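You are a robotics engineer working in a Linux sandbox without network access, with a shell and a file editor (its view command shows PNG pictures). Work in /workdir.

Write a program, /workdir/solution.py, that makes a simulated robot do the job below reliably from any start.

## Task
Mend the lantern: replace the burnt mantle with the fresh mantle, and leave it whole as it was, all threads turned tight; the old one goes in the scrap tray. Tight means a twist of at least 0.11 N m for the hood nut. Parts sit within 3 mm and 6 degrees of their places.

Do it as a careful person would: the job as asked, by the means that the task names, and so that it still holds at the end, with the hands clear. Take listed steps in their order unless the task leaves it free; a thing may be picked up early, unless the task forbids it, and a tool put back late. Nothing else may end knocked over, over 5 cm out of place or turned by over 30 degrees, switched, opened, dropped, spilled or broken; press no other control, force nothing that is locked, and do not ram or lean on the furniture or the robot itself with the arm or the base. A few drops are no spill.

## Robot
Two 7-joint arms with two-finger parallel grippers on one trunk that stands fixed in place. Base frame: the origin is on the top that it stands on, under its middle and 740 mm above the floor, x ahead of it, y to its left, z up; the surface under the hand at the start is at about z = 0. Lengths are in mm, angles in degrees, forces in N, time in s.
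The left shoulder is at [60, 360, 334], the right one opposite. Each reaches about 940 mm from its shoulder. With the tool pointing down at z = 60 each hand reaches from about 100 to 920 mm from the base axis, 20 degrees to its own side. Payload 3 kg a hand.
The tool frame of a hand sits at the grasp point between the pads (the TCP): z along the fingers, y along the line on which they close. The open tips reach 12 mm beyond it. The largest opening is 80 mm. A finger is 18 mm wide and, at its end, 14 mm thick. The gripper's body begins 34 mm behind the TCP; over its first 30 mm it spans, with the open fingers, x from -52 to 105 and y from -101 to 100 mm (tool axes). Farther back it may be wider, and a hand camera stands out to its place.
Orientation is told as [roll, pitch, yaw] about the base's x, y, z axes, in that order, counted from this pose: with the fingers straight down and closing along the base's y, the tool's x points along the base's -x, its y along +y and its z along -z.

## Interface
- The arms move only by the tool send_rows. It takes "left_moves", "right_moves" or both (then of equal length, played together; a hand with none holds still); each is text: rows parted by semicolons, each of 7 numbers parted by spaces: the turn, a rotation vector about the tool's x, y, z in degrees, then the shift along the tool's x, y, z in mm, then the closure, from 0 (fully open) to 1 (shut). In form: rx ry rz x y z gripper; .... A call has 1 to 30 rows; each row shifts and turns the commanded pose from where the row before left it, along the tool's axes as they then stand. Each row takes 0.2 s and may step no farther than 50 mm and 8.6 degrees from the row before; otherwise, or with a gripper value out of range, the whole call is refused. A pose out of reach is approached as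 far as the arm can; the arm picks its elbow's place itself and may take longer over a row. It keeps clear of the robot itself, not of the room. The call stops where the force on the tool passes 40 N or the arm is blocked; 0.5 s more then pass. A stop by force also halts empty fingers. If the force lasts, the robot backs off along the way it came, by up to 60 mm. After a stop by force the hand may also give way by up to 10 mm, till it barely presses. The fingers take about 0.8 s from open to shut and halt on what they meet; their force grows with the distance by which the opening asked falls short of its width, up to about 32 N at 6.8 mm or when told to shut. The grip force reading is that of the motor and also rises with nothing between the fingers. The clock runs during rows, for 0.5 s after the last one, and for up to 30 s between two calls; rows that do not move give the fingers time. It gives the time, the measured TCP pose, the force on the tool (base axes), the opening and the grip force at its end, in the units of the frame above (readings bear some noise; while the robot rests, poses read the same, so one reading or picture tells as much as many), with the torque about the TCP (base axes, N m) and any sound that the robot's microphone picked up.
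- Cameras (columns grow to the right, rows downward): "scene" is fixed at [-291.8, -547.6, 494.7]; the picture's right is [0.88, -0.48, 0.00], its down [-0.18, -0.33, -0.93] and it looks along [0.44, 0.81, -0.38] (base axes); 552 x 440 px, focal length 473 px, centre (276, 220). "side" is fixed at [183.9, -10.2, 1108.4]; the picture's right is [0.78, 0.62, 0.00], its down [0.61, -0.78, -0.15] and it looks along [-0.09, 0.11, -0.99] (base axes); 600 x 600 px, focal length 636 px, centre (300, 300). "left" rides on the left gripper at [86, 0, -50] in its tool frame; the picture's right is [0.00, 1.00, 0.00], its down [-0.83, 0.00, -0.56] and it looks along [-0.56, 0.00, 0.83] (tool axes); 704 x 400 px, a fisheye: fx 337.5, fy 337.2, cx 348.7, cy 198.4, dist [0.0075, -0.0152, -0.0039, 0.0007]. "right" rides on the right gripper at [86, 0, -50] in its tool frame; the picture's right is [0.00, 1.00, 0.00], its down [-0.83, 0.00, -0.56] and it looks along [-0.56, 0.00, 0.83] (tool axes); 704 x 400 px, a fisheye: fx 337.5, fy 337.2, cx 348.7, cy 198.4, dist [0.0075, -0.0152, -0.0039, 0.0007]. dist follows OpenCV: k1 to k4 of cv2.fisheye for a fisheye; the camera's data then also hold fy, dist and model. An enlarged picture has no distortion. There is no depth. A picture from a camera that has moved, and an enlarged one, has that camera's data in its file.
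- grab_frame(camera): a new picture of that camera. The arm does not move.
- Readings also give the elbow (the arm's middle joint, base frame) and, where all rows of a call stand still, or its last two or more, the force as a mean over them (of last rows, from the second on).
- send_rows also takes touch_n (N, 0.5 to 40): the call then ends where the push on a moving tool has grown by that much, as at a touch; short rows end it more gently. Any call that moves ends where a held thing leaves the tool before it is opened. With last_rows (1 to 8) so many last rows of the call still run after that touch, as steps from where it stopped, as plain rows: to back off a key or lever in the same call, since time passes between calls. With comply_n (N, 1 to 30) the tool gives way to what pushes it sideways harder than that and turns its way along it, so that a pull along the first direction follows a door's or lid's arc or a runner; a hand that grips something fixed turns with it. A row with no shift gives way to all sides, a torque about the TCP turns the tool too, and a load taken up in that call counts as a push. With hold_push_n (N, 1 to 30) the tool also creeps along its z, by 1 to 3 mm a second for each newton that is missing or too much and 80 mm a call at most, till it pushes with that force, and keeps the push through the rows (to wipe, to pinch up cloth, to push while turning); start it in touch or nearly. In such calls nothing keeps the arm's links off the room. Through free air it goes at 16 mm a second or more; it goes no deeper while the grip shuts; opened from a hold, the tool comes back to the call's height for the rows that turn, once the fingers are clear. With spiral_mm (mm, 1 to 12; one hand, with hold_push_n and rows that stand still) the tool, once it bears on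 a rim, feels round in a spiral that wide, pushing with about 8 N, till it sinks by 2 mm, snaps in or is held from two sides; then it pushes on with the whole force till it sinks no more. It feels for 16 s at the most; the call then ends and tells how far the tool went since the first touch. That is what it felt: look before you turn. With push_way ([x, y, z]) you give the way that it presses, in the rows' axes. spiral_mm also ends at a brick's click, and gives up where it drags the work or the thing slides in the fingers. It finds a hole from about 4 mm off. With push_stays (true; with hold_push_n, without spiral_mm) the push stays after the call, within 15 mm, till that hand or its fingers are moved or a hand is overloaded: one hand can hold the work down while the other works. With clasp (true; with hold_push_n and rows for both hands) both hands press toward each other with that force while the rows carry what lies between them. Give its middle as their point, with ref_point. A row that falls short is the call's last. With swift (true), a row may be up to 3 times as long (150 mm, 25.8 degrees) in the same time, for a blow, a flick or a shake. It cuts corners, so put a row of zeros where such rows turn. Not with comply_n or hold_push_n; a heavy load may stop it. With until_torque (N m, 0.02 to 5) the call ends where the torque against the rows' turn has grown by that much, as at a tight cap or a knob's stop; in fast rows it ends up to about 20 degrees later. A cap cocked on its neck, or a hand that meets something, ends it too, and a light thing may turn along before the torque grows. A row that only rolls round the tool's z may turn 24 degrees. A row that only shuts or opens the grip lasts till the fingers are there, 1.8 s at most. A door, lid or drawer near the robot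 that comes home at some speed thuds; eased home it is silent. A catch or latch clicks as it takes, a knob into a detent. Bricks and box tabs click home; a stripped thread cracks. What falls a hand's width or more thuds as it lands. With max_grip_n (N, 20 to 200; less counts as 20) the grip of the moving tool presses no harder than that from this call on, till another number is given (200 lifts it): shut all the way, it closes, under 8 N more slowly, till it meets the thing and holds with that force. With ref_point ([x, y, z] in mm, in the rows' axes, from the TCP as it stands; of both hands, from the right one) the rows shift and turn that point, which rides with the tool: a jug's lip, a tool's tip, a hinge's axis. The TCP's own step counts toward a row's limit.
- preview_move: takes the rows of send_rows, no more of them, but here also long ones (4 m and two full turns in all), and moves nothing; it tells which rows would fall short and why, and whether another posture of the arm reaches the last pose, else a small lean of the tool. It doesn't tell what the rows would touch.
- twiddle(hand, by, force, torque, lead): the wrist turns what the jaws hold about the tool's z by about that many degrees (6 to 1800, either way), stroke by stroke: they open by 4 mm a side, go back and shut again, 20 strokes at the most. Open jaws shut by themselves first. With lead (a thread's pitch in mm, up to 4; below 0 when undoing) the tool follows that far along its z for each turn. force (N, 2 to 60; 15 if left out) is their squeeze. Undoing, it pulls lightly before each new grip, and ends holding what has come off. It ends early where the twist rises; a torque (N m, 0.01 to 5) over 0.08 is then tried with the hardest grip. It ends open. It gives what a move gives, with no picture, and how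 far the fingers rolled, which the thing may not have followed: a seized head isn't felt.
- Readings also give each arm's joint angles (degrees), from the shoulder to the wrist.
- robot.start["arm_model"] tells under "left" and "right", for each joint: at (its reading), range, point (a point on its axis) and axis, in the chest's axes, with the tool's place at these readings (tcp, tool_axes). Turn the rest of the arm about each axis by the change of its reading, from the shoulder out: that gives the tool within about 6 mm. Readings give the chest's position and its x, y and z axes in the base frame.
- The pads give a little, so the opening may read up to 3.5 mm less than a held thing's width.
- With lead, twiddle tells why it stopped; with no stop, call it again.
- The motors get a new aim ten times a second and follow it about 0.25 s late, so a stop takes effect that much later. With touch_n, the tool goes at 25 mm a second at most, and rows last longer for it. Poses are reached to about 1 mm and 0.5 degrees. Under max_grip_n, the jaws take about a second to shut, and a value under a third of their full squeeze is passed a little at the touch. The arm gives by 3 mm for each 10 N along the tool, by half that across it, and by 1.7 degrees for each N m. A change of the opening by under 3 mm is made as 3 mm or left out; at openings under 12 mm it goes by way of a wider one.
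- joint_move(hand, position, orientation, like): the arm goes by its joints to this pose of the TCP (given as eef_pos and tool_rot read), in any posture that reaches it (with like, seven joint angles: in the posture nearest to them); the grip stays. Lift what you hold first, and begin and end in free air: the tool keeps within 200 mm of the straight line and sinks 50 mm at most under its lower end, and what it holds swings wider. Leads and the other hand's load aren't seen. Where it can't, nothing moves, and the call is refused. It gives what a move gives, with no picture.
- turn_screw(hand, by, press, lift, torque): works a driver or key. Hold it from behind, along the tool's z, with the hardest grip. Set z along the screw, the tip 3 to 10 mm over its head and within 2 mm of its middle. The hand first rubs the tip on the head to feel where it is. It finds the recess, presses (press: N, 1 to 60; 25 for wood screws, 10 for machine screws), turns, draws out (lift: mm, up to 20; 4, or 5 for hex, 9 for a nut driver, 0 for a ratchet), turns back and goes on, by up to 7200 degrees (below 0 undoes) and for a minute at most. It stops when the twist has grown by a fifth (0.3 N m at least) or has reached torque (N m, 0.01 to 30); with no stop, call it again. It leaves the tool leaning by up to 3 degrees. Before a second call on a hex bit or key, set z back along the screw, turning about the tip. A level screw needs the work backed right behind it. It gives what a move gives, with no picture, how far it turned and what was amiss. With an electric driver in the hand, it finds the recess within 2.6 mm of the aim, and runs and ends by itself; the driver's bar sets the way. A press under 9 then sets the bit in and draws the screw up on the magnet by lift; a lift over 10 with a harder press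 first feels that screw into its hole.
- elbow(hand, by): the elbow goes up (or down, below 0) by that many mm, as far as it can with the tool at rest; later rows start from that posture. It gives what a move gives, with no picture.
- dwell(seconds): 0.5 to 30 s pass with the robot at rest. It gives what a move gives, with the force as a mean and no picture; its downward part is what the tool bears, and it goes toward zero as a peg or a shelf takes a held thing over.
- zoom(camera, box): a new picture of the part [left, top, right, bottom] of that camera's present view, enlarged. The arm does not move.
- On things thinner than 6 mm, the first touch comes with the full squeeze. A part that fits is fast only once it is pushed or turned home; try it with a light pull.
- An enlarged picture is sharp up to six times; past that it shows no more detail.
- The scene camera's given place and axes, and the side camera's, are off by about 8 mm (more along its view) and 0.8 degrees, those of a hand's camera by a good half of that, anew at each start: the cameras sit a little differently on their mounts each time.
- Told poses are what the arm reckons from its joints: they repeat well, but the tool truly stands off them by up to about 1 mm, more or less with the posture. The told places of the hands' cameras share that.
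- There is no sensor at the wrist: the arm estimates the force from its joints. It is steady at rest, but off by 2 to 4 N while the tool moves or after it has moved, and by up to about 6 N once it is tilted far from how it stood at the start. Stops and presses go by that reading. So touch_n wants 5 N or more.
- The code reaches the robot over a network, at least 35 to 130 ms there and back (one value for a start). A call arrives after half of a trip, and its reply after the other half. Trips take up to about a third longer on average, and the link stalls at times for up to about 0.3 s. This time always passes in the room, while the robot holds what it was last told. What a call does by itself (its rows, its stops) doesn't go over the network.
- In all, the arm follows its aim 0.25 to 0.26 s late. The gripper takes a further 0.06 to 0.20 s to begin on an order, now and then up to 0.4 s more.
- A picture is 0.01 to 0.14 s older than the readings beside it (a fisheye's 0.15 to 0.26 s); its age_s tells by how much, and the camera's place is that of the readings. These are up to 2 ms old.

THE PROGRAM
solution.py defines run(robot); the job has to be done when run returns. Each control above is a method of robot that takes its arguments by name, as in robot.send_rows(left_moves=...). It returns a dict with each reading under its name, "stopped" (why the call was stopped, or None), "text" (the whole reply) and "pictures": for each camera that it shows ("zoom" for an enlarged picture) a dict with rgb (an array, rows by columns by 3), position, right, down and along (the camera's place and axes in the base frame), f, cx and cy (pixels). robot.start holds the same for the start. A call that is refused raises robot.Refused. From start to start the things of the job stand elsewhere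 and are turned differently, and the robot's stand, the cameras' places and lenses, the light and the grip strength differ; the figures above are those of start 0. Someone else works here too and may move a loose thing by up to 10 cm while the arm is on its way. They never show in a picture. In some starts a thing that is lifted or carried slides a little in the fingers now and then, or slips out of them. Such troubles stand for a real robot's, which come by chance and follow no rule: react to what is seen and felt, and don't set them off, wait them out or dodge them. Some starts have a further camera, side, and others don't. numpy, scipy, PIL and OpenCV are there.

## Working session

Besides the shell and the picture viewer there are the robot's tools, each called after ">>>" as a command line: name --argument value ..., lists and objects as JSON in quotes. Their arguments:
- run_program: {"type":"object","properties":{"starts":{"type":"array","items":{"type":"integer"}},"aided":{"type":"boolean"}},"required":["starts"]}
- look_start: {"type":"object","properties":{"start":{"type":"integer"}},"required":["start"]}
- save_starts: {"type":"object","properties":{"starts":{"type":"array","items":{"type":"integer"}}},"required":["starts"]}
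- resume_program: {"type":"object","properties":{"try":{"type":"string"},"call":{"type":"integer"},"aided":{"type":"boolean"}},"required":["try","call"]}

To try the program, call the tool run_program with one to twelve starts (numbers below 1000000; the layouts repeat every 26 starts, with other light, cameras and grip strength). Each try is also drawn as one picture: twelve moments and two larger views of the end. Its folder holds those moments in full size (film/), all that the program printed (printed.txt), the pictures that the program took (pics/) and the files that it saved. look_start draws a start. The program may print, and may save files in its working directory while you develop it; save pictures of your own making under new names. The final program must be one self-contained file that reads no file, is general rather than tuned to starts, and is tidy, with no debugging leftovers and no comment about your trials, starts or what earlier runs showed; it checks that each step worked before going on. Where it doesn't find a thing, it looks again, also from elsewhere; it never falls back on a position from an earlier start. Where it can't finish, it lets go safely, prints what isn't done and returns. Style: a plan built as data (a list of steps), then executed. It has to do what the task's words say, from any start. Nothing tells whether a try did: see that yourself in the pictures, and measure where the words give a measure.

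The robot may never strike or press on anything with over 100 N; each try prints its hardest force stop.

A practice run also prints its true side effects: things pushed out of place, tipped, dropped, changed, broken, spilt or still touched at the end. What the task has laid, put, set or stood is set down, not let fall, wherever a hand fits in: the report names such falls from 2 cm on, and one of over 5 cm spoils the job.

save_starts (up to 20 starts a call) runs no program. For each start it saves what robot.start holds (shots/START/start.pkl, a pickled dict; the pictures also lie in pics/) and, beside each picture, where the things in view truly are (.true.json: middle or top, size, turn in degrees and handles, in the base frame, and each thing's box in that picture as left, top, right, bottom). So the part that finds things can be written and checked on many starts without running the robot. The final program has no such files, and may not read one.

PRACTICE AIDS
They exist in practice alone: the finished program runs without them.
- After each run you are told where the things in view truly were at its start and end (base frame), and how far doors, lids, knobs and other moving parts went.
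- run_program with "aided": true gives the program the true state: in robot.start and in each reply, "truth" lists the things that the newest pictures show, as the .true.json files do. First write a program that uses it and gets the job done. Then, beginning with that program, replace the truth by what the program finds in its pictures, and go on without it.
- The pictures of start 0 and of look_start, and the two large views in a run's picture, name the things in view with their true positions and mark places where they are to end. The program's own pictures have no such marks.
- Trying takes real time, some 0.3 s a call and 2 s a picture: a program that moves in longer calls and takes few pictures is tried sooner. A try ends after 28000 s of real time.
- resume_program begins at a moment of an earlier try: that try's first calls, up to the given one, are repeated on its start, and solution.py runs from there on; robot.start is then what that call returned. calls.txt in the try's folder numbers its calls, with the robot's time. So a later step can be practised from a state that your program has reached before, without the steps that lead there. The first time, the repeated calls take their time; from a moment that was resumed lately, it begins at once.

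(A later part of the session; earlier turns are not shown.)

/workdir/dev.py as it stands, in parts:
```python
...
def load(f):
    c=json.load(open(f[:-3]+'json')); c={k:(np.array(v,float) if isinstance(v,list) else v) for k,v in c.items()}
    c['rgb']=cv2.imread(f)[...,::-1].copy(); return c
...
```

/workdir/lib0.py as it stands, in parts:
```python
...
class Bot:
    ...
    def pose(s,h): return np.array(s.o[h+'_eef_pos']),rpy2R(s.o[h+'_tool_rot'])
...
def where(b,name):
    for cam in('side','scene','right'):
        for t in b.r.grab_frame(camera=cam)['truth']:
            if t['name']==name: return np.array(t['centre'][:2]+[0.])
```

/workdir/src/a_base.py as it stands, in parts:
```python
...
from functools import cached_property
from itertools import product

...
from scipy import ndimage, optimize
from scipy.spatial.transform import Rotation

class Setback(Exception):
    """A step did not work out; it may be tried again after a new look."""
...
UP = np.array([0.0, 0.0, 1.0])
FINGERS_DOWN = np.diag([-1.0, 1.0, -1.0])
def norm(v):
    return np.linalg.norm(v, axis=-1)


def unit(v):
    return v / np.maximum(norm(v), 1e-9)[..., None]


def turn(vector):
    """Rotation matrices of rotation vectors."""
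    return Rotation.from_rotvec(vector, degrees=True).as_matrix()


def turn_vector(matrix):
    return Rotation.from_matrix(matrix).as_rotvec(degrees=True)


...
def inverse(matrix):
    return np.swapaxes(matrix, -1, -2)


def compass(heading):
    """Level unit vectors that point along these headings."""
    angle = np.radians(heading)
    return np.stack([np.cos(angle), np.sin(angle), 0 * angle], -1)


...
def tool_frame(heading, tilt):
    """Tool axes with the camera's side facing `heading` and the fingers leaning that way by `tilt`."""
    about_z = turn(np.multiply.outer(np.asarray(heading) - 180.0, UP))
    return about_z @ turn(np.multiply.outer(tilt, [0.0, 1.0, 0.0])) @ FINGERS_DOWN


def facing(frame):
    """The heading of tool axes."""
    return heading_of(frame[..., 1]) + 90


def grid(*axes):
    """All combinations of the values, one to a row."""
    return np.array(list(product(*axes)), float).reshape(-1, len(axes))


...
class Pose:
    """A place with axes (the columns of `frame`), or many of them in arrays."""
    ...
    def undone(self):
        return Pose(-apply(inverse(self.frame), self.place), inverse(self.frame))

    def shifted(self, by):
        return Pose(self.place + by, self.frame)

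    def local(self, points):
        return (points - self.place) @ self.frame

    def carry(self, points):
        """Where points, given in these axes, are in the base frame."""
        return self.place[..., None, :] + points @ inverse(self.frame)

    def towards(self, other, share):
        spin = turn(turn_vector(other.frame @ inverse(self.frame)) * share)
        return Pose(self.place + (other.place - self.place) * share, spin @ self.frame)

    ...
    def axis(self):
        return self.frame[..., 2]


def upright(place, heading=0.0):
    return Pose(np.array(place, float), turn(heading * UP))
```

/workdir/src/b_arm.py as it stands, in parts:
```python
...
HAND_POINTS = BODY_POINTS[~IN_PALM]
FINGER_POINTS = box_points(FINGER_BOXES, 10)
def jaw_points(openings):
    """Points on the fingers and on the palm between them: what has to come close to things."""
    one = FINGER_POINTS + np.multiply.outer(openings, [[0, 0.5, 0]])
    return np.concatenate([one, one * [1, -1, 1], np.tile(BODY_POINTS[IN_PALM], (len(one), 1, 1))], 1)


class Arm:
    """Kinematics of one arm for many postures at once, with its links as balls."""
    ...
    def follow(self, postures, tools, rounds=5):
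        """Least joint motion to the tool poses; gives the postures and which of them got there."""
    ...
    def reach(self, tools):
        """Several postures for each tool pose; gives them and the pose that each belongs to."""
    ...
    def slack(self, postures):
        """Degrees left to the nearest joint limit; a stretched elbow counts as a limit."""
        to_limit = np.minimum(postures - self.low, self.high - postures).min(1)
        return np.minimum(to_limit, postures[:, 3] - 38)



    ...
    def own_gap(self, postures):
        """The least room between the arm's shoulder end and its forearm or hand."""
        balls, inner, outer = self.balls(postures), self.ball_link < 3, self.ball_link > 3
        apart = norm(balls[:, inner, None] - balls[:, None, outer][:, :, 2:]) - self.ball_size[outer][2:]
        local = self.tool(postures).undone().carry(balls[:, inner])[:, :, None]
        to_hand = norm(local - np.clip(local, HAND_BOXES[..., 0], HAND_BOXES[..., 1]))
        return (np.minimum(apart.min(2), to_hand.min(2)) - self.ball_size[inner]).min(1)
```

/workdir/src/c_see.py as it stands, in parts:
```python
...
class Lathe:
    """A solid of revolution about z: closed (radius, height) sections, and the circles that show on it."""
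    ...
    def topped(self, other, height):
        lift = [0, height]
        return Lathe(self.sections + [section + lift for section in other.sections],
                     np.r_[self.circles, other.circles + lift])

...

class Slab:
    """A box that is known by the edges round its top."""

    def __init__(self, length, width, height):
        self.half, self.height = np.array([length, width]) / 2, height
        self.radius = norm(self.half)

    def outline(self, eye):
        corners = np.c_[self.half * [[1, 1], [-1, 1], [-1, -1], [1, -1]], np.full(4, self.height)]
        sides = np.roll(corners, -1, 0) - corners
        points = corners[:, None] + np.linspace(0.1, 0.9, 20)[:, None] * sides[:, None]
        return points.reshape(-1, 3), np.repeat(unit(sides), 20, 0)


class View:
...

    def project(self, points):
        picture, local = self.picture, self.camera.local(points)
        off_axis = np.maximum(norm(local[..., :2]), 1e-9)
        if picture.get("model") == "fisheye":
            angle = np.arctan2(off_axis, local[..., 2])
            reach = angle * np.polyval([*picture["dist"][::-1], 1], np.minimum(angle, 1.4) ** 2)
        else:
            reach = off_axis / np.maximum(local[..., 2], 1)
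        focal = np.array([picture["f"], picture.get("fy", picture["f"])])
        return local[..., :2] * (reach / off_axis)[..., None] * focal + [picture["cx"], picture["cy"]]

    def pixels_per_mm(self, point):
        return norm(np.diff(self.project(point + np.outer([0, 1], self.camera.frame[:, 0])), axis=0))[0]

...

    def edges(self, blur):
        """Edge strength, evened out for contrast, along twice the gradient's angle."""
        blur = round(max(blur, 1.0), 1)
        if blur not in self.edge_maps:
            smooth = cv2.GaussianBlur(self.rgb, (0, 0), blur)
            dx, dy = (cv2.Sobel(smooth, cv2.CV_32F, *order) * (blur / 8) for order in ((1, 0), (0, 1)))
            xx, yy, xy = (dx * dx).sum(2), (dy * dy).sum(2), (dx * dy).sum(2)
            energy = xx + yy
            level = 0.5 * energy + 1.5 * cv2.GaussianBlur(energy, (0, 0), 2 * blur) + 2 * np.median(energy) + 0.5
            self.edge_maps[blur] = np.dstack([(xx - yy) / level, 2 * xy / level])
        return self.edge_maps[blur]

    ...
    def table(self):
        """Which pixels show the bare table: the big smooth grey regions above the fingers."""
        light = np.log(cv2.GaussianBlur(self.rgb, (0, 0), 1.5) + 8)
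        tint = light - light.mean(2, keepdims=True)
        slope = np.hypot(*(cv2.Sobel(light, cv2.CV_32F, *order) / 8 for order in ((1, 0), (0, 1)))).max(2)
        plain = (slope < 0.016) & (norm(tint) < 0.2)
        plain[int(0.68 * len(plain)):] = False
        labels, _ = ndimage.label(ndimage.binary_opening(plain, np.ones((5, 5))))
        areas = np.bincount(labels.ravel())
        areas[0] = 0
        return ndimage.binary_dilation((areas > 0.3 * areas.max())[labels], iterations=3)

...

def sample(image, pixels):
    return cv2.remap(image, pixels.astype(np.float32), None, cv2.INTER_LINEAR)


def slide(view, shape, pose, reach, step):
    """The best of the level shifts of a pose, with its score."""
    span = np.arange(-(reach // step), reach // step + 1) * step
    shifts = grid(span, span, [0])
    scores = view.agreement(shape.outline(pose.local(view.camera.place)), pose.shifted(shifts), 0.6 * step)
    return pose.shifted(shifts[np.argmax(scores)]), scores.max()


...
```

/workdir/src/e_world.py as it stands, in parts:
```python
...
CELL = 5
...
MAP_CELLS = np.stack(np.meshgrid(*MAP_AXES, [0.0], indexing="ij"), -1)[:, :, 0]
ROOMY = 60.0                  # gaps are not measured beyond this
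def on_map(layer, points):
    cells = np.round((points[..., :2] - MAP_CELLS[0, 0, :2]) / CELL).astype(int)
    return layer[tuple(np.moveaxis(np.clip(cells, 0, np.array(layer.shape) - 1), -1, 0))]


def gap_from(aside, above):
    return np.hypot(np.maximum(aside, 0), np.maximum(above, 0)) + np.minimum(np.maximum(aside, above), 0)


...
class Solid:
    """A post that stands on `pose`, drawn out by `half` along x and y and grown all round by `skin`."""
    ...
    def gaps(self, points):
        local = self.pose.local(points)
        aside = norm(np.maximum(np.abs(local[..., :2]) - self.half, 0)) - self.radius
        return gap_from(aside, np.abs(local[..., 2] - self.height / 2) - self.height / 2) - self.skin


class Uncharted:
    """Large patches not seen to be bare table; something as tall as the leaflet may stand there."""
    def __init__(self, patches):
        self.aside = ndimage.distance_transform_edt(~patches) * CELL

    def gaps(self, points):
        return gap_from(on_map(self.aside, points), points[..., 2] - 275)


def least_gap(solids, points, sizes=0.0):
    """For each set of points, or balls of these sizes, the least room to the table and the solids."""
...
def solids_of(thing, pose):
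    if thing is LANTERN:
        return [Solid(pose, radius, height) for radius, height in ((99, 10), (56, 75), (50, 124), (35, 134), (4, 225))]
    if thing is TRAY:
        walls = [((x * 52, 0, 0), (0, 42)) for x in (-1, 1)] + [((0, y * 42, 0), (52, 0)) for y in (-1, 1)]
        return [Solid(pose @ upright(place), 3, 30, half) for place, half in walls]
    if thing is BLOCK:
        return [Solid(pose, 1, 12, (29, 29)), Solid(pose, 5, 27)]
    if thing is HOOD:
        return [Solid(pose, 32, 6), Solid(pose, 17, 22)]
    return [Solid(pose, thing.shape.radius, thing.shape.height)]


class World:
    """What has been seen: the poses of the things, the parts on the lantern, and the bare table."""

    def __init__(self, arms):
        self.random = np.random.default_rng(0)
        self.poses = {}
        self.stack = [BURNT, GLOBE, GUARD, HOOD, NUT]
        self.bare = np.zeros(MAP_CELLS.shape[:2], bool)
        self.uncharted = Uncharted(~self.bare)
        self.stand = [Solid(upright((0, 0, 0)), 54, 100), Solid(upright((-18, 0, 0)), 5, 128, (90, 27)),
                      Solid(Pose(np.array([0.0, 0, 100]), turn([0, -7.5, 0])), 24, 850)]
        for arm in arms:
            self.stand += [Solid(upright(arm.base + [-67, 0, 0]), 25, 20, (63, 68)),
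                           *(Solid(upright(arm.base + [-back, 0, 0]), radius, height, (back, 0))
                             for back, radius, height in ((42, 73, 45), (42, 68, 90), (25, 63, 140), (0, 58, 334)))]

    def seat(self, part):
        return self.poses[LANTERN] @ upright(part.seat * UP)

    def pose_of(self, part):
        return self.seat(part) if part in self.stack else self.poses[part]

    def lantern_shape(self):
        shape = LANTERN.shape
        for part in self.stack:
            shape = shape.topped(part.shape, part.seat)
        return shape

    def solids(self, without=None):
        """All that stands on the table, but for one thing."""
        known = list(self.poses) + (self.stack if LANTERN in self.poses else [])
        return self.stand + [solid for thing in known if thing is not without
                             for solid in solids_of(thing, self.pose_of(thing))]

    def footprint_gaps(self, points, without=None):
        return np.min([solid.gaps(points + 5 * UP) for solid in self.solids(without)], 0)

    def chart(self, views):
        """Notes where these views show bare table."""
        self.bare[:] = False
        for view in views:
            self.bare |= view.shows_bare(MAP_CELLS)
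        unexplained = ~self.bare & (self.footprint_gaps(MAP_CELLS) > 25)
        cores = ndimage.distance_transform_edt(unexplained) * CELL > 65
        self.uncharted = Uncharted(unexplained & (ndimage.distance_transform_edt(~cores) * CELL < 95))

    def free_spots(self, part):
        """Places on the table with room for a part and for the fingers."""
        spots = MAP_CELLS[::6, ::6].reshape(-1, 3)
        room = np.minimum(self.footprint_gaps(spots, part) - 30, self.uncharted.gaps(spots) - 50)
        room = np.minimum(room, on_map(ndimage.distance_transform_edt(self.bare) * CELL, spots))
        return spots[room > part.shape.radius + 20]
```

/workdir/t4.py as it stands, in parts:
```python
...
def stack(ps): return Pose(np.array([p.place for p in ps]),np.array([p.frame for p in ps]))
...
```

View /workdir/v/a.png

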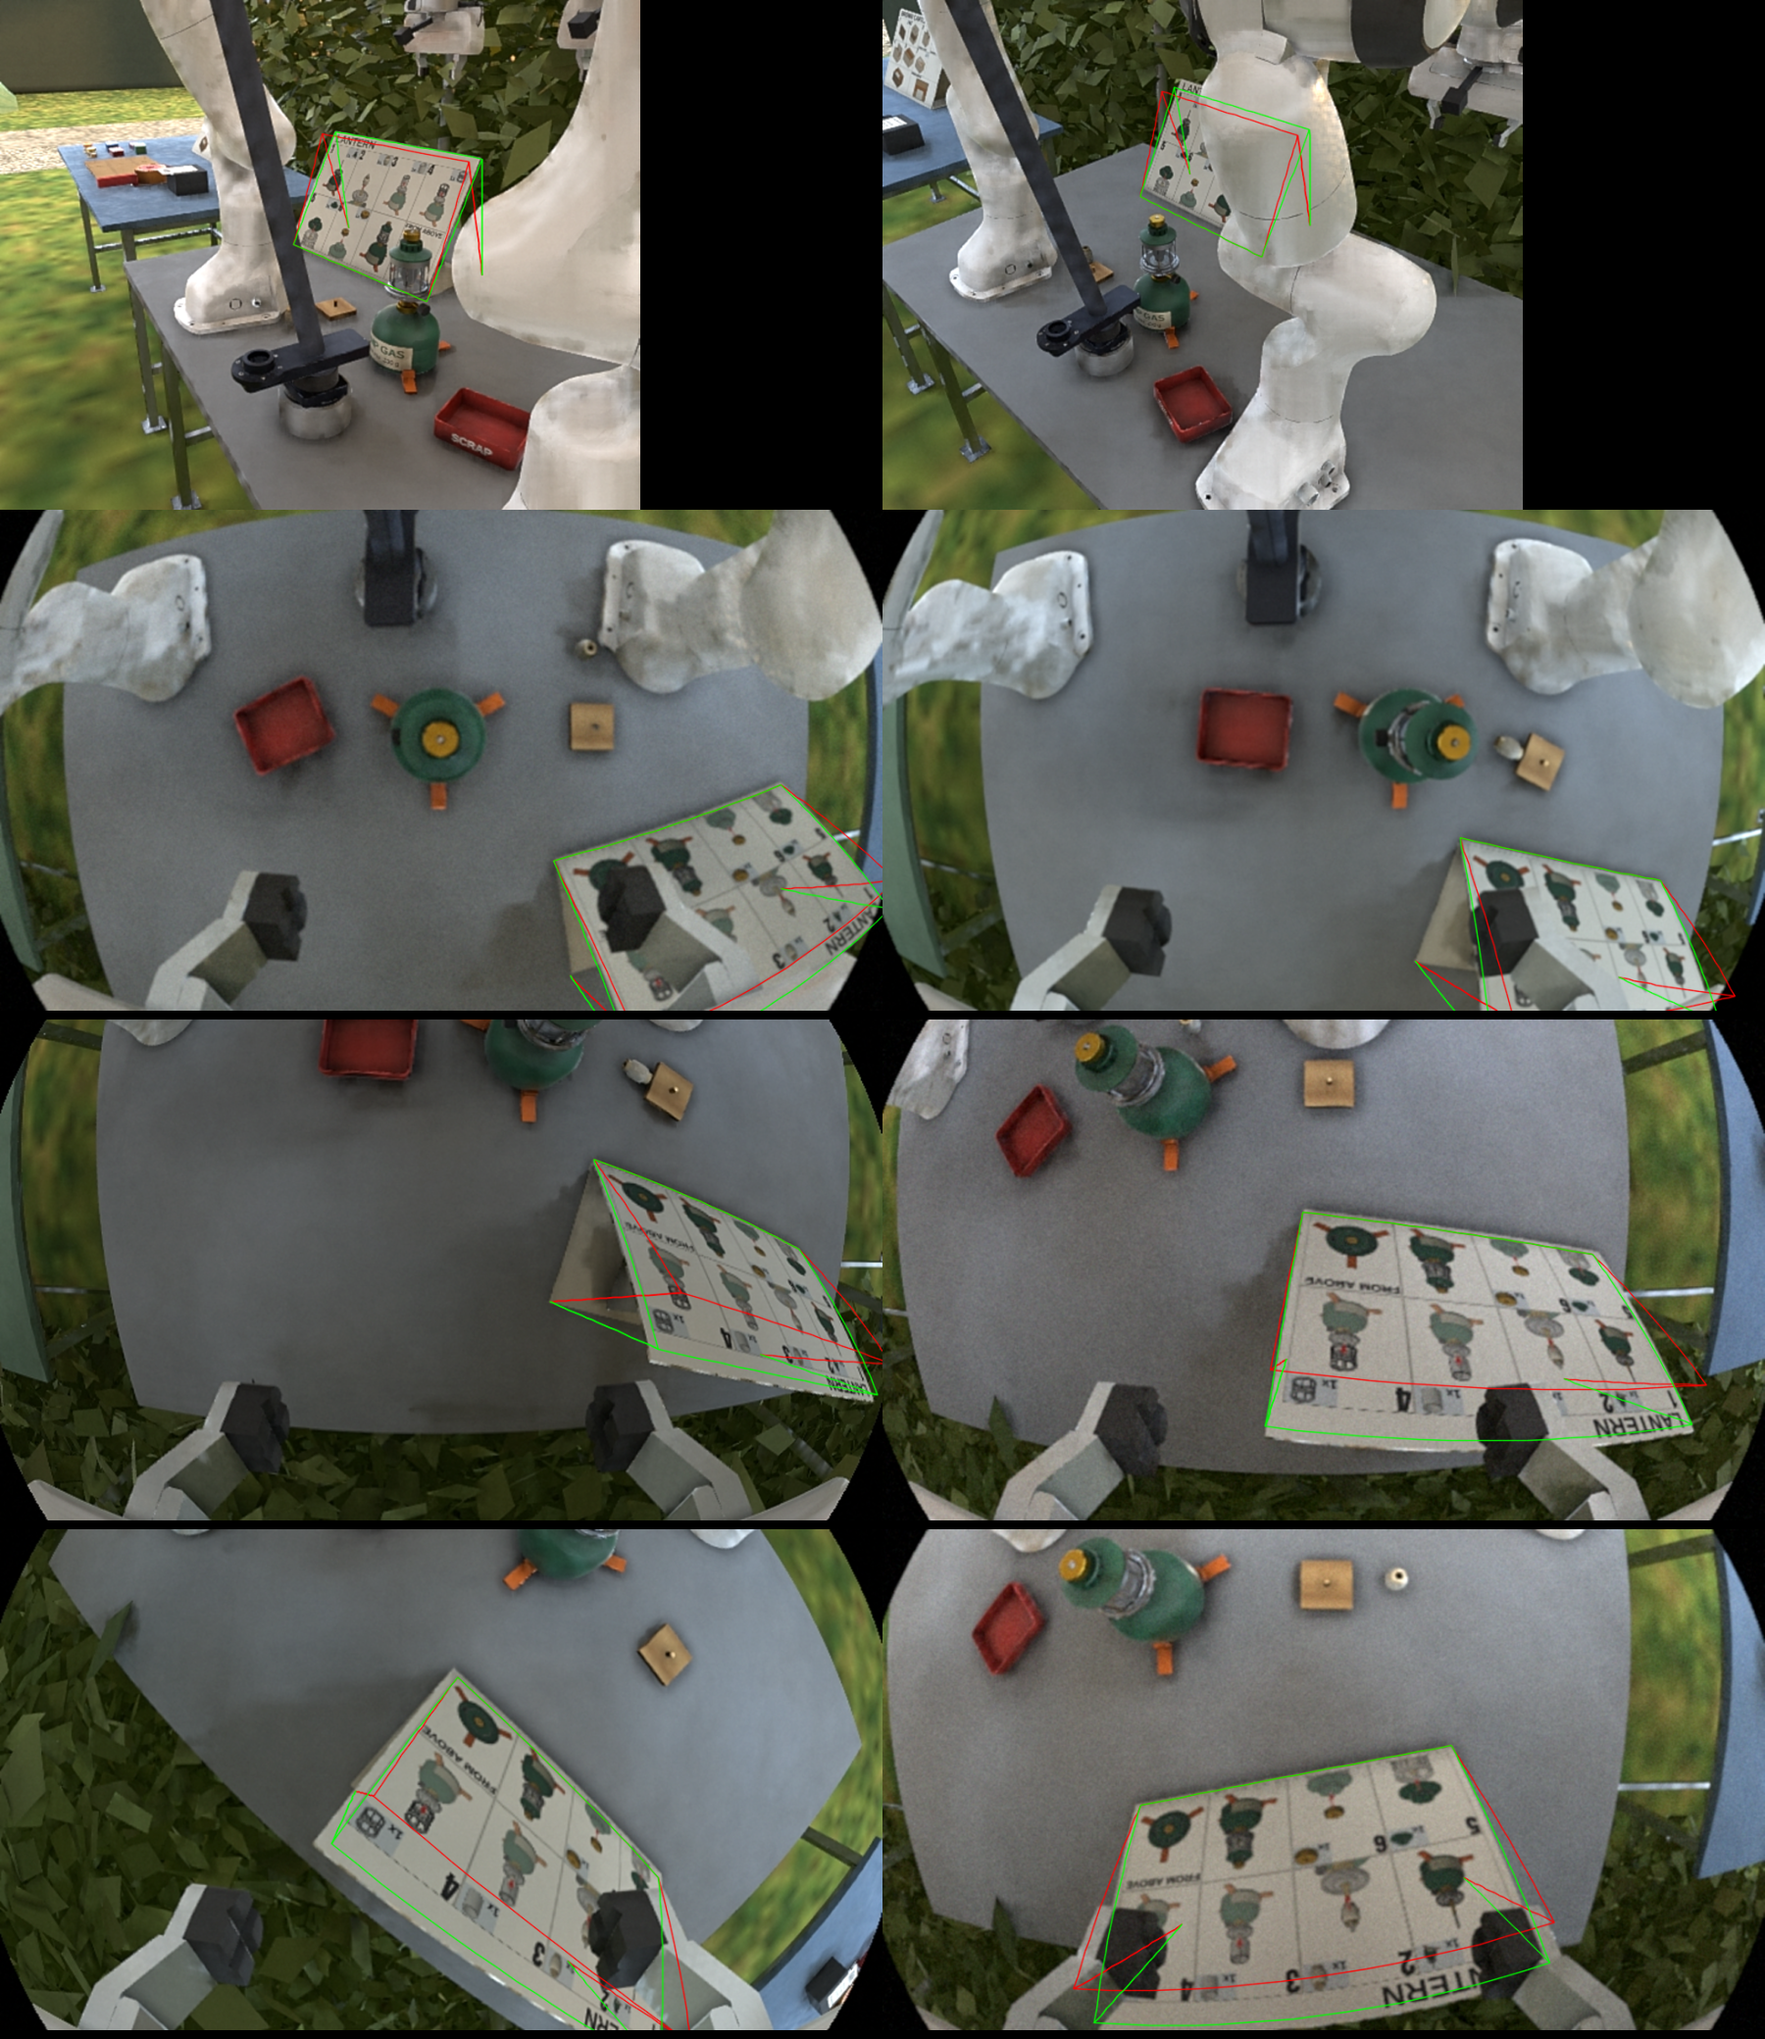

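```bash
cd /workdir; python3 - <<'E'
a=open('src/a_base.py').read()
a=a.replace("from scipy.spatial.transform","from scipy.sparse.csgraph import dijkstra\nfrom scipy.spatial.transform")
a+='''

def in_a_row(poses):
    return Pose(np.array([pose.place for pose in poses]), np.array([pose.frame for pose in poses]))


def spread(places, attitudes):
    """Each of the attitudes at each of the places."""
    place, attitude = grid(range(len(places)), range(len(attitudes.place))).astype(int).T
    return attitudes[attitude].shifted(places[place])


def turned_round(attitude, step, whole=360):
    """An attitude at headings all round."""
    return in_a_row([upright((0, 0, 0), heading) @ attitude for heading in range(0, whole, step)])


def angle_between(one, other):
    return norm(turn_vector(other.frame @ inverse(one.frame)))


def steps_between(start, end, stride, swing):
    """Poses from `start` on to `end`, no farther apart than `stride` and `swing`."""
    needed = np.maximum(norm(end.place - start.place) / stride, angle_between(start, end) / swing)
    count = int(np.ceil(np.max(needed, initial=1)))
    return [start.towards(end, (step + 1) / count) for step in range(count)]


AS_IT_IS = upright((0, 0, 0))
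'''
open('src/a_base.py','w').write(a)

a=open('src/c_see.py').read()
i=a.index('class Slab:'); j=a.index('    def edges(self, blur):')
a=a[:i]+'''class Panel:
    """A thing that is known by one rectangle on it, given by two opposite corners."""

    def __init__(self, first, last):
        self.corners = np.array([first, (first[0], last[1], first[2]), last, (last[0], first[1], last[2])], float)
        self.radius, self.height = norm(self.corners[:, :2]).max(), last[2]

    def outline(self, eye):
        sides = np.roll(self.corners, -1, 0) - self.corners
        points = self.corners[:, None] + np.linspace(0.05, 0.95, 20)[:, None] * sides[:, None]
        return points.reshape(-1, 3), np.repeat(unit(sides), 20, 0)


def told_pose(picture):
    axes = np.array([picture["right"], picture["down"], picture["along"]], float).T
    return Pose(np.array(picture["position"], float), Rotation.from_matrix(axes).as_matrix())


class View:
    """A picture, with the pose of its camera."""

    def __init__(self, picture, camera):
        self.picture, self.camera = picture, camera
        self.rgb = np.asarray(picture["rgb"], np.float32)
        self.size = np.array(self.rgb.shape[1::-1])
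        self.edge_maps = {}

'''+a[a.index('    def project(self'):j]+a[j:]
a=a[:a.index('def sample(')]+'''def sample(image, pixels):
    """The image's values at an array of pixels of any shape."""
    flat = pixels.reshape(-1, 2).astype(np.float32)
    rows = np.resize(flat, (len(flat) // 1000 + 1, 1000, 2))
    values = cv2.remap(image, rows, None, cv2.INTER_LINEAR).reshape(-1, *image.shape[2:])
    return values[:len(flat)].reshape(pixels.shape[:-1] + image.shape[2:])


'''+a[a.index('def slide('):]
a=a.replace("areas > 0.3 * areas.max()","areas > 0.15 * areas.max()")
open('src/c_see.py','w').write(a)
E
cat > src/d_things.py <<'E'


# ---------------------------------------------------------------------------- the things

@dataclass(eq=False)
class Thing:
    name: str
    shape: object
    colour: tuple = None      # spans of its redness, blueness and brightness against the table
    seat: float = 0.0         # height of a part's foot on the lantern
    thread: float = 0.0       # how far above its seat a part begins to screw on
    grip: float = 0.0         # height above its foot at which it is held
    width: float = 0.0        # its width there
    tilts: tuple = (0,)       # leans of the hand that keep it clear of the lantern's rod
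    two_ended: bool = False

    @property
    def rims(self):
        """Points round its foot and round its top."""
        rim = self.shape.radius * compass(np.arange(0, 360, 30))
        return np.r_[rim, rim + self.shape.height * UP]

    @property
    def reversed(self):
        return Pose(self.shape.height * UP, turn([180, 0, 0]))

    @property
    def lying(self):
        return Pose(np.array([self.shape.height / 2, 0, self.shape.radius]), turn([0, -90, 0]))

    @property
    def attitudes(self):
        """The ways it may rest on a level surface."""
        if self is LEAFLET:
            return turned_round(AS_IT_IS, 5)
        if self in (TRAY, BLOCK):
            return turned_round(AS_IT_IS, 6, 180)
        if self is LANTERN:
            return in_a_row([AS_IT_IS])
        if self.two_ended:
            return in_a_row([AS_IT_IS, *turned_round(self.lying, 15, 180)])
        return in_a_row([AS_IT_IS, self.reversed, *turned_round(self.lying, 15)])


MANTLE_SHAPE = Lathe([[(4.75, 0), (8.5, 0), (8.5, 5.5), (10.8, 8), (12.2, 14), (12.2, 24), (10.8, 30), (8.5, 32.5),
                       (8.5, 38), (4.75, 38)]], [(4.75, 0), (7.8, 0), (7.8, 38), (4.75, 38)])
NUT = Thing("hood nut",
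            Lathe([[(3.2, 0), (8, 0), (8, 4), (12.1, 4), (12.1, 13.3), (11.4, 14), (3.2, 14)]],
                  [(12.1, 4), (11.4, 14), (3.2, 14)]),
            ((0.0, 0.7), (-2.0, -0.35), (-1.3, 0.8)), seat=209, thread=6, grip=12.5, width=24.5)
HOOD = Thing("hood",
             Lathe([[(3.5, 0), (32, 0), (32, 2.5), (17, 10), (17, 21.3), (16.3, 22), (3.5, 22)]],
                   [(32, 0), (32, 2.5), (17, 10), (16.3, 22), (3.5, 22)]),
             ((-1.0, -0.1), (-0.5, 0.1), (-1.6, 0.2)), seat=187, grip=18.5, width=33.5)
GUARD = Thing("guard",
              Lathe([[(27, 0), (30, 0), (30, 8), (27, 8)], [(27, 47), (30, 47), (30, 58), (27, 58)]],
                    [(27, 0), (30, 0), (30, 8), (27, 8), (27, 47), (30, 47), (30, 58), (27, 58)]),
              seat=129, grip=51, width=59.5, tilts=(40,))
GLOBE = Thing("globe", Lathe([], [(21, 0), (24, 0), (21, 55), (24, 55)]),
              seat=129, grip=46, width=47.5, tilts=(42,), two_ended=True)
BURNT = Thing("burnt mantle", MANTLE_SHAPE, ((-0.4, 0.5), (-0.6, 0.3), (-3, -0.45)),
              seat=140, grip=22, width=24, tilts=(40,), two_ended=True)
FRESH = Thing("fresh mantle", MANTLE_SHAPE, ((0.0, 0.25), (-0.4, -0.04), (-0.35, 1.2)),
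              seat=140, grip=21, width=24, tilts=(40, 48, 66), two_ended=True)
LANTERN = Thing("lantern",
                Lathe([[(0, 8), (55, 8), (55, 65), (45, 85), (15, 100), (12, 124), (34.5, 124), (34.5, 134), (30.5, 134),
                        (30.5, 129), (19.7, 129), (19.7, 136), (8, 136), (8, 140), (4, 140), (4, 184), (3, 184), (3, 224),
                        (2, 225), (0, 225)]],
                      [(34.5, 134), (30.5, 134), (19.7, 136), (8, 140), (4, 184), (2, 225)]),
                grip=221.5, width=24.5)
TRAY = Thing("scrap tray", Panel((-55, -45, 30), (55, 45, 30)), ((0.4, 1.6), (-0.5, 0.3), (-1.6, 0.3)))
BLOCK = Thing("mantle block", Panel((-30, -30, 12), (30, 30, 12)), ((0.1, 0.45), (-0.7, -0.15), (-0.7, 0.7)))
LEAFLET = Thing("leaflet", Panel((0, -210, 0), (150, 210, 265)))
PARTS = [BURNT, GLOBE, GUARD, HOOD, NUT]
TRAY_FLOOR = 4.0
ABOVE_ROD = 240.0             # a part's foot passes over the lantern at this height
E
python3 - <<'E'
a=open('/workdir/src/e_world.py').read()
a=a.replace('''    if thing is HOOD:''','''    if thing is LEAFLET:
        return [Solid(pose @ Pose(np.array([74.0, 0, -42]), turn([0, 29.5, 0])), 0, 305, (85, 210), skin=6)]
    if thing is HOOD:''')
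a=a[:a.index('class World:')]+'''class World:
    """What has been seen: the poses of loose things, the parts on the lantern, and the bare table."""

    def __init__(self, arms):
        self.random = np.random.default_rng(0)
        self.poses = {}
        self.stack = {part: part.seat for part in PARTS}
        self.bare = np.zeros(MAP_CELLS.shape[:2], bool)
        self.uncharted = Uncharted(~self.bare)
        self.stand = [Solid(AS_IT_IS, 54, 100), Solid(upright((-18, 0, 0)), 5, 128, (90, 27)),
                      Solid(Pose(100 * UP, turn([0, -7.5, 0])), 24, 850)]
        for arm in arms:
            self.stand.append(Solid(upright(arm.base + [-67, 0, 0]), 25, 20, (63, 68)))
            self.stand += [Solid(upright(arm.base + [-back, 0, 0]), radius, height, (back, 0))
                           for back, radius, height in ((42, 73, 45), (42, 68, 90), (25, 63, 140), (0, 58, 334))]

    def pose_of(self, thing):
        return self.poses[LANTERN].shifted(self.stack[thing] * UP) if thing in self.stack else self.poses[thing]

    def seat(self, part):
        return self.poses[LANTERN].shifted((part.seat + part.thread) * UP)

    def shape_of(self, thing):
        shape = thing.shape
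        for part, height in self.stack.items() if thing is LANTERN else ():
            shape = shape.topped(part.shape, height)
        return shape

    def solids(self, without=()):
        known = list(self.poses) + list(self.stack if LANTERN in self.poses else ())
        return self.stand + [solid for thing in known if thing not in without
                             for solid in solids_of(thing, self.pose_of(thing))]

    def footprint_gaps(self, points, without=()):
        return np.min([solid.gaps(points + 5 * UP) for solid in self.solids(without)], 0)

    def inside(self, thing, points):
        """Which points lie over the tray or the block."""
        if thing not in self.poses:
            return np.zeros(points.shape[:-1], bool)
        return (np.abs(self.poses[thing].local(points)) < thing.shape.corners[2])[..., :2].all(-1)

    def supported(self, places):
        """These places, at the height of what would carry a part there."""
        heights = TRAY_FLOOR * self.inside(TRAY, places) + BLOCK.shape.height * self.inside(BLOCK, places)
        return places * [1, 1, 0] + np.multiply.outer(heights, UP)

    def chart(self, bare):
        self.bare = bare
        unexplained = ~bare & (self.footprint_gaps(MAP_CELLS) > 25)
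        cores = distances(~unexplained) > 65
        self.uncharted = Uncharted(unexplained & (distances(cores) < 95))

    def free_spots(self, part):
        """Places on the table with room for a part and for the fingers."""
        spots = MAP_CELLS[::6, ::6].reshape(-1, 3)
        room = np.minimum(self.footprint_gaps(spots, [part]) - 30, self.uncharted.gaps(spots) - 50)
        return spots[np.minimum(room, on_map(distances(~self.bare), spots)) > part.shape.radius + 20]
'''
a=a.replace("self.aside = ndimage.distance_transform_edt(~patches) * CELL","self.aside = distances(patches)")
a=a.replace('''def gap_from(''','''def distances(cells):
    """How far each cell of the map is from the nearest of these."""
    return ndimage.distance_transform_edt(~cells) * CELL


def gap_from(''')
open('/workdir/src/e_world.py','w').write(a)
E
cat > src/f_route.py <<'E'


# ---------------------------------------------------------------------------- choosing the moves

STROKE = 120                  # the nut is turned in strokes of this angle
PAD_DEPTH = 4.0               # a part is held this far beyond the TCP
LOOK_BACK = 65.0              # the hand stands back by this much to look before it acts
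ANY_TILT = (-20, -10, 0, 15, 30, 45, 66, 78, 90, 105, 120)
# Room wanted for: the hand's body, the jaws, the joints (degrees), the arm to itself, its links, the load.
ROOM_AT_WORK = np.array([6, 1.3, 5, 10, 12, 7])
ROOM_IN_TRAVEL = np.array([25, 25, 3, 15, 30, 0])


def on_lantern(pose):
    return pose.place[..., 2] > 100


def rolled(tool, angle):
    return Pose(tool.place, tool.frame @ turn(angle * UP))


@dataclass
class Route:
    """A way to carry a part, or many of them in arrays. `hold` is the tool's pose in the part's axes."""
    posture: np.ndarray
    source: Pose
    hold: Pose
    opening: np.ndarray
    goal: Pose
    lift: np.ndarray
    cost: np.ndarray

    def __getitem__(self, index):
        return Route(*(field[index] for field in vars(self).values()))

    def over(self, pose):
        rise = np.where(on_lantern(pose), ABOVE_ROD - pose.place[..., 2], self.lift)
        return (pose @ self.hold).shifted(np.multiply.outer(rise, UP))

    def before(self, pose):
        over = self.over(pose)
        return over.shifted(-LOOK_BACK * compass(facing(over.frame)))

    def back_from(self, pose):
        return pose @ self.hold @ upright(-LOOK_BACK * UP)

    def passing(self, rooms):
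        """Those that leave room enough, the tighter ones at a higher cost."""
        strain = ROOM_AT_WORK[:rooms.shape[1]] / np.maximum(rooms, 0.1)
        return replace(self, cost=self.cost + (strain ** 2).sum(1))[strain.max(1) < 1]

    def cheapest_first(self):
        return self[np.argsort(self.cost)]


class Planner:
    """Tries moves of one arm against the world, with the other arm as it stands in `other_posture`."""

    def __init__(self, world, arm, other, other_posture, part=None):
        self.arm, self.part, self.random = arm, part, world.random
        balls = zip(other.balls(other_posture[None])[0], other.ball_size)
        hand = other.tool(other_posture[None])[0] @ upright(-140 * UP)
        self.solids = world.solids([LANTERN, *world.stack] if part is LANTERN else [part])
        self.solids += [world.uncharted, Solid(hand, 112, 152)] + [Solid(upright(at), skin=size) for at, size in balls]

    def pick(self, routes, count):
        """So many of the routes, by lot, the cheap ones being the likelier."""
        return routes[np.argsort(routes.cost - 0.25 * self.random.gumbel(size=len(routes.cost)))[:count]]

    def hand_rooms(self, tools, openings):
        keys = np.c_[tools.place, 20 * tools.frame.reshape(-1, 9), openings].round()
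        _, first, back = np.unique(keys, axis=0, return_index=True, return_inverse=True)
        return np.c_[least_gap(self.solids, tools[first].carry(HAND_POINTS)),
                     least_gap(self.solids, tools[first].carry(jaw_points(openings[first])))][back.ravel()]

    def rooms(self, postures, openings, loads=None):
        """The room that each posture leaves, as in ROOM_AT_WORK. `loads` are the carried part's poses."""
        arm, outer = self.arm, self.arm.ball_link > 2
        return np.c_[self.hand_rooms(arm.tool(postures), openings), arm.slack(postures), arm.own_gap(postures),
                     least_gap(self.solids, arm.balls(postures)[:, outer], arm.ball_size[outer]),
                     np.full(len(postures), ROOMY) if loads is None else least_gap(self.solids, loads.carry(self.part.rims))]

    def sift(self, routes, legs, loaded=()):
        """The routes that get through these tool poses in turn; the part counts on the `loaded` legs."""
        postures, least = routes.posture.copy(), np.full((len(routes.cost), 6), ROOMY)
        for leg, (start, end) in enumerate(zip([self.arm.tool(postures)] + legs, legs)):
            for tools in steps_between(start, end, 40, 20):
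                live = np.flatnonzero((least > ROOM_AT_WORK).all(1))
                postures[live], there = self.arm.follow(postures[live], tools[live], 4)
                loads = tools[live] @ routes.hold[live].undone() if leg in loaded else None
                least[live] = np.minimum(least[live], self.rooms(postures[live], routes.opening[live], loads) * there[:, None])
        return routes.passing(least)

    def postured(self, routes):
        """Routes with the postures in which the arm gets to where they begin."""
        routes = self.pick(routes.passing(self.hand_rooms(routes.source @ routes.hold, routes.opening)), 100)
        postures, index = self.arm.reach(routes.source @ routes.hold)
        routes = replace(routes[index], posture=postures, cost=routes.cost[index] + 0.05 * (postures[:, 2] / 60) ** 2)
        return self.pick(routes.passing(self.rooms(routes.posture, routes.opening)), 120)

    def stands(self, tools):
        """Ways to stand at any of these tool poses with the hand open."""
        nothing = np.zeros(len(tools.place))
        holds = in_a_row([AS_IT_IS] * len(nothing))
        return self.postured(Route(nothing, tools, holds, nothing + 80, tools, nothing, nothing)).cheapest_first()

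    def grasps(self, sources, tilts):
        """Ways to take the part at any of these poses, as routes that lead nowhere yet.

        Off the lantern the hand may also stand to one side, so that a finger draws the part in as it shuts."""
        part, styles = self.part, np.array([(16, 0, 0), (7, 0, 0.25), (99, -1, 0.8), (99, 1, 0.8)])
        styles = styles if tilts is ANY_TILT else styles[:2]
        which, style, headings, tilts = grid(range(len(sources.place)), range(len(styles)), range(0, 360, 10), tilts).T
        spare, side, cost = styles[style.astype(int)].T
        openings, frames = np.minimum(part.width + spare, 80), tool_frame(headings, tilts)
        aside = (side * (openings - part.width - 12) / 2)[:, None] * frames[..., 1]
        sources = sources[which.astype(int)] @ Pose(aside, np.eye(3))
        holds = Pose(part.grip * UP - PAD_DEPTH * frames[..., 2], frames)
        too_low = 2.5 - (sources @ holds).carry(FINGER_POINTS)[..., 2].min(1)
        holds = holds.shifted(-np.clip(too_low, 0, 3)[:, None] * holds.axis)
        tools, routes = sources @ holds, Route(cost, sources, holds, openings, sources, 0 * cost, cost)
        routes = self.postured(routes[(np.abs(tools.frame[:, 2, 1]) < 0.1) & (tools.axis[:, 2] < -0.3)])
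        return self.sift(routes, [routes.back_from(routes.source)])

    def twists(self, grasps):
        """The grasps that leave room for a stroke either way."""
        legs = [rolled(grasps.source @ grasps.hold, share * STROKE) for share in (-0.5, 0.5)]
        return self.sift(grasps, legs).cheapest_first()

    def carries(self, grasps, goals, goal_costs):
        """Routes from these grasps to any of the goals."""
        grasp, goal = grid(range(len(grasps.cost)), range(len(goal_costs))).astype(int).T
        routes = replace(grasps[grasp], goal=goals[goal])
        start, end = routes.source @ routes.hold, routes.goal @ routes.hold
        swing = angle_between(start, end)
        routes.cost += goal_costs[goal] + 0.6 * (swing / 120) ** 2
        routes = self.pick(routes[(end.axis[:, 2] < -0.3) & (swing < 160)], 20000)
        routes = self.pick(routes.passing(self.hand_rooms(routes.goal @ routes.hold, routes.opening)), 500)
        postures = routes.posture
        for tools in steps_between(routes.source @ routes.hold, routes.goal @ routes.hold, 150, 40):
            postures, there = self.arm.follow(postures, tools, 4)
        routes = self.pick(routes.passing(self.rooms(postures, routes.opening) * there[:, None]), 40)
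        route, lift = grid(range(len(routes.cost)), (70, 150, 245)).T
        routes = replace(routes[route.astype(int)], lift=lift)
        routes.cost += lift / 3000
        legs = [routes.over(routes.source), routes.before(routes.goal), routes.over(routes.goal),
                routes.goal @ routes.hold, routes.back_from(routes.goal)]
        return self.sift(routes, legs, loaded=(1, 2)).cheapest_first()

    def way(self, start, end, opening, rest):
        """Postures that lead from one to another in straight joint moves, or None."""
        stops = [start, end, rest]
        for posture, (up, back) in product((start, end), ((70, 0), (200, 0), (0, 90), (130, 130))):
            tool = self.arm.tool(posture[None])
            stops.append(self.arm.follow(posture[None], tool.shifted(up * UP - back * tool.axis), 10)[0][0])
        costs = np.zeros((len(stops), len(stops)))
        for (i, one), (j, other) in combinations(enumerate(stops), 2):
            count = int(np.abs(other - one).max() / 5) + 3
            rooms = self.rooms(np.linspace(one, other, count + 2)[1:-1], np.full(count, opening))
            strain = ROOM_IN_TRAVEL / np.maximum(rooms, 0.1)
            costs[i, j] = 3 + 0.1 * count + (strain ** 4).sum()
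            if (i, j) == (0, 1) and strain.max() < 0.8:
                return [end]
        total, before = dijkstra(costs, directed=False, indices=1, return_predecessors=True)
        chain = [0]
        while chain[-1] != 1:
            chain.append(before[chain[-1]])
        return [stops[index] for index in chain[1:]] if total[0] < 2000 else None
E
sed -i 's/from itertools import product/from itertools import combinations, product/' src/a_base.py
cat > src/g_hand.py <<'E'


# ---------------------------------------------------------------------------- driving a hand

class Hand:
    """One arm with its gripper and camera. `readings` is shared by both hands."""

    def __init__(self, robot, readings, name):
        self.robot, self.readings, self.name = robot, readings, name
        self.arm = Arm(robot.start, name)
        self.lens = robot.start["pictures"][name]
        self.told_camera = self.tool.undone() @ told_pose(self.lens)
        self.camera_error = AS_IT_IS
        self.closure = 0.0

    def read(self, what):
        return np.array(self.readings[f"{self.name}_{what}"], float)

    @property
    def tool(self):
        return Pose(self.read("eef_pos"), Rotation.from_euler("xyz", self.read("tool_rot"), degrees=True).as_matrix()
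                    @ FINGERS_DOWN)

    @property
    def posture(self):
        return self.read("joint angles")

    @property
    def holding(self):
        return self.closure == 1 and self.read("grip_width") > 3

    def call(self, control, **arguments):
        try:
            reply = getattr(self.robot, control)(**arguments)
        except self.robot.Refused as refusal:
            raise Setback(f"{control} was refused: {refusal}") from None
        self.readings.update(reply)
        return reply

    def rows(self, targets, stride, swing):
        rows, at = [], self.tool
        for target in targets:
            for step in steps_between(at, target, stride, swing):
                change, at = at.undone() @ step, step
                rows.append([*turn_vector(change.frame), *change.place, self.closure])
        return rows

    def moves(self, rows):
        return {f"{self.name}_moves": ";".join(" ".join(f"{value:.3f}" for value in row) for row in rows)}

    def send(self, rows, **options):
        """Runs the rows; tells whether they ended at a touch that was asked for."""
        for first in range(0, len(rows), 30):
            reply = self.call("send_rows", **self.moves(rows[first:first + 30]), **options)
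            if "touch_n" in options and "as was asked" in (reply["stopped"] or ""):
                return True
            if reply["stopped"] or "out of reach" in reply["text"]:
                raise Setback(f"the {self.name} arm stopped: {reply['stopped'] or 'out of reach'}")
        return False

    def move(self, *targets, stride=30, **options):
        """Goes in straight lines through the tool poses, halting at each."""
        return any(self.send(self.rows([target], stride, 7), **options) for target in targets)

    def can_move(self, *targets):
        reply = self.call("preview_move", **self.moves(self.rows(targets, 400, 90)))
        return "every row is in reach" in reply["text"]

    def open(self, width):
        self.closure = 1 - min(width, 80) / 80
        self.send([[0] * 6 + [self.closure]])

    def shut(self, force=20):
        self.closure = 1
        self.send([[0] * 6 + [1]], max_grip_n=force)

    def swing(self, posture):
        """Goes to a posture by the joints, in pieces short enough to keep to the straight way."""
        count = int(np.abs(posture - self.posture)[:6].max() / 55) + 1
        for piece in np.linspace(self.posture, posture, count + 1)[1:]:
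            tool = self.arm.tool(piece[None])[0]
            angles = Rotation.from_matrix(tool.frame @ FINGERS_DOWN).as_euler("xyz", degrees=True)
            reply = self.call("joint_move", hand=self.name, position=tool.place.tolist(), orientation=angles.tolist(),
                              like=piece.tolist())
            if reply["stopped"] or np.abs(self.posture - piece).max() > 25:
                raise Setback(f"the {self.name} arm did not get to its posture: {reply['stopped']}")

    def view(self, picture):
        return View(picture, told_pose(picture) @ self.camera_error)

    @property
    def camera(self):
        return self.tool @ self.told_camera @ self.camera_error

    def look(self):
        return self.view(self.call("grab_frame", camera=self.name)["pictures"][self.name])

    def zoom(self, points, margin):
        """An enlarged picture that takes in the points and so many mm around them."""
        whole = View(self.lens, self.camera)
        pixels = whole.project(points)
        middle = np.clip((pixels.min(0) + pixels.max(0)) / 2, 20, whole.size - 20)
        half = max(np.ptp(pixels, axis=0).max() / 2 + margin * whole.pixels_per_mm(points.mean(0)), 30)
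        box = np.clip([middle - half, middle + half], 0, whole.size).astype(int).ravel()
        picture = self.call("zoom", camera=self.name, box=box.tolist())["pictures"]["zoom"]
        camera = told_pose(picture)
        return View(picture, self.camera @ (self.tool @ self.told_camera).undone() @ camera)
E
python3 - <<'E'
import json,numpy as np,glob
for f in ('runs/009_start1/pics/050_zoom.json','runs/009_start1/pics/053_zoom.json'):
    print(open('/workdir/'+f).read())
print(sorted(glob.glob('/workdir/runs/009_start1/pics/*.json')))
E
```

```text
{"position": [249.8, -159.2, 170.8], "right": [-0.339, 0.9408, 0.0018], "down": [0.7769, 0.2789, 0.5644], "along": [0.5305, 0.1927, -0.8255], "f": 1832.2, "cx": 350.3, "cy": 606.0, "age_s": 0.186}
{"position": [109.2, 20.9, 339.6], "right": [-0.3398, 0.9405, -0.0005], "down": [0.7768, 0.281, 0.5636], "along": [0.5302, 0.191, -0.8261], "f": 1177.7, "cx": 354.5, "cy": 388.5, "age_s": 0.165}
['/workdir/runs/009_start1/pics/034_zoom.json', '/workdir/runs/009_start1/pics/036_zoom.json', '/workdir/runs/009_start1/pics/041_zoom.json', '/workdir/runs/009_start1/pics/050_zoom.json', '/workdir/runs/009_start1/pics/053_zoom.json', '/workdir/runs/009_start1/pics/059_zoom.json', '/workdir/runs/009_start1/pics/060_zoom.json', '/workdir/runs/009_start1/pics/067_zoom.json', '/workdir/runs/009_start1/pics/071_zoom.json', '/workdir/runs/009_start1/pics/072_zoom.json', '/workdir/runs/009_start1/pics/074_right.json', '/workdir/runs/009_start1/pics/075_zoom.json', '/workdir/runs/009_start1/pics/079_zoom.json', '/workdir/runs/009_start1/pics/080_zoom.json', '/workdir/runs/009_start1/pics/081_zoom.json', '/workdir/runs/009_start1/pics/082_side.json']
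```

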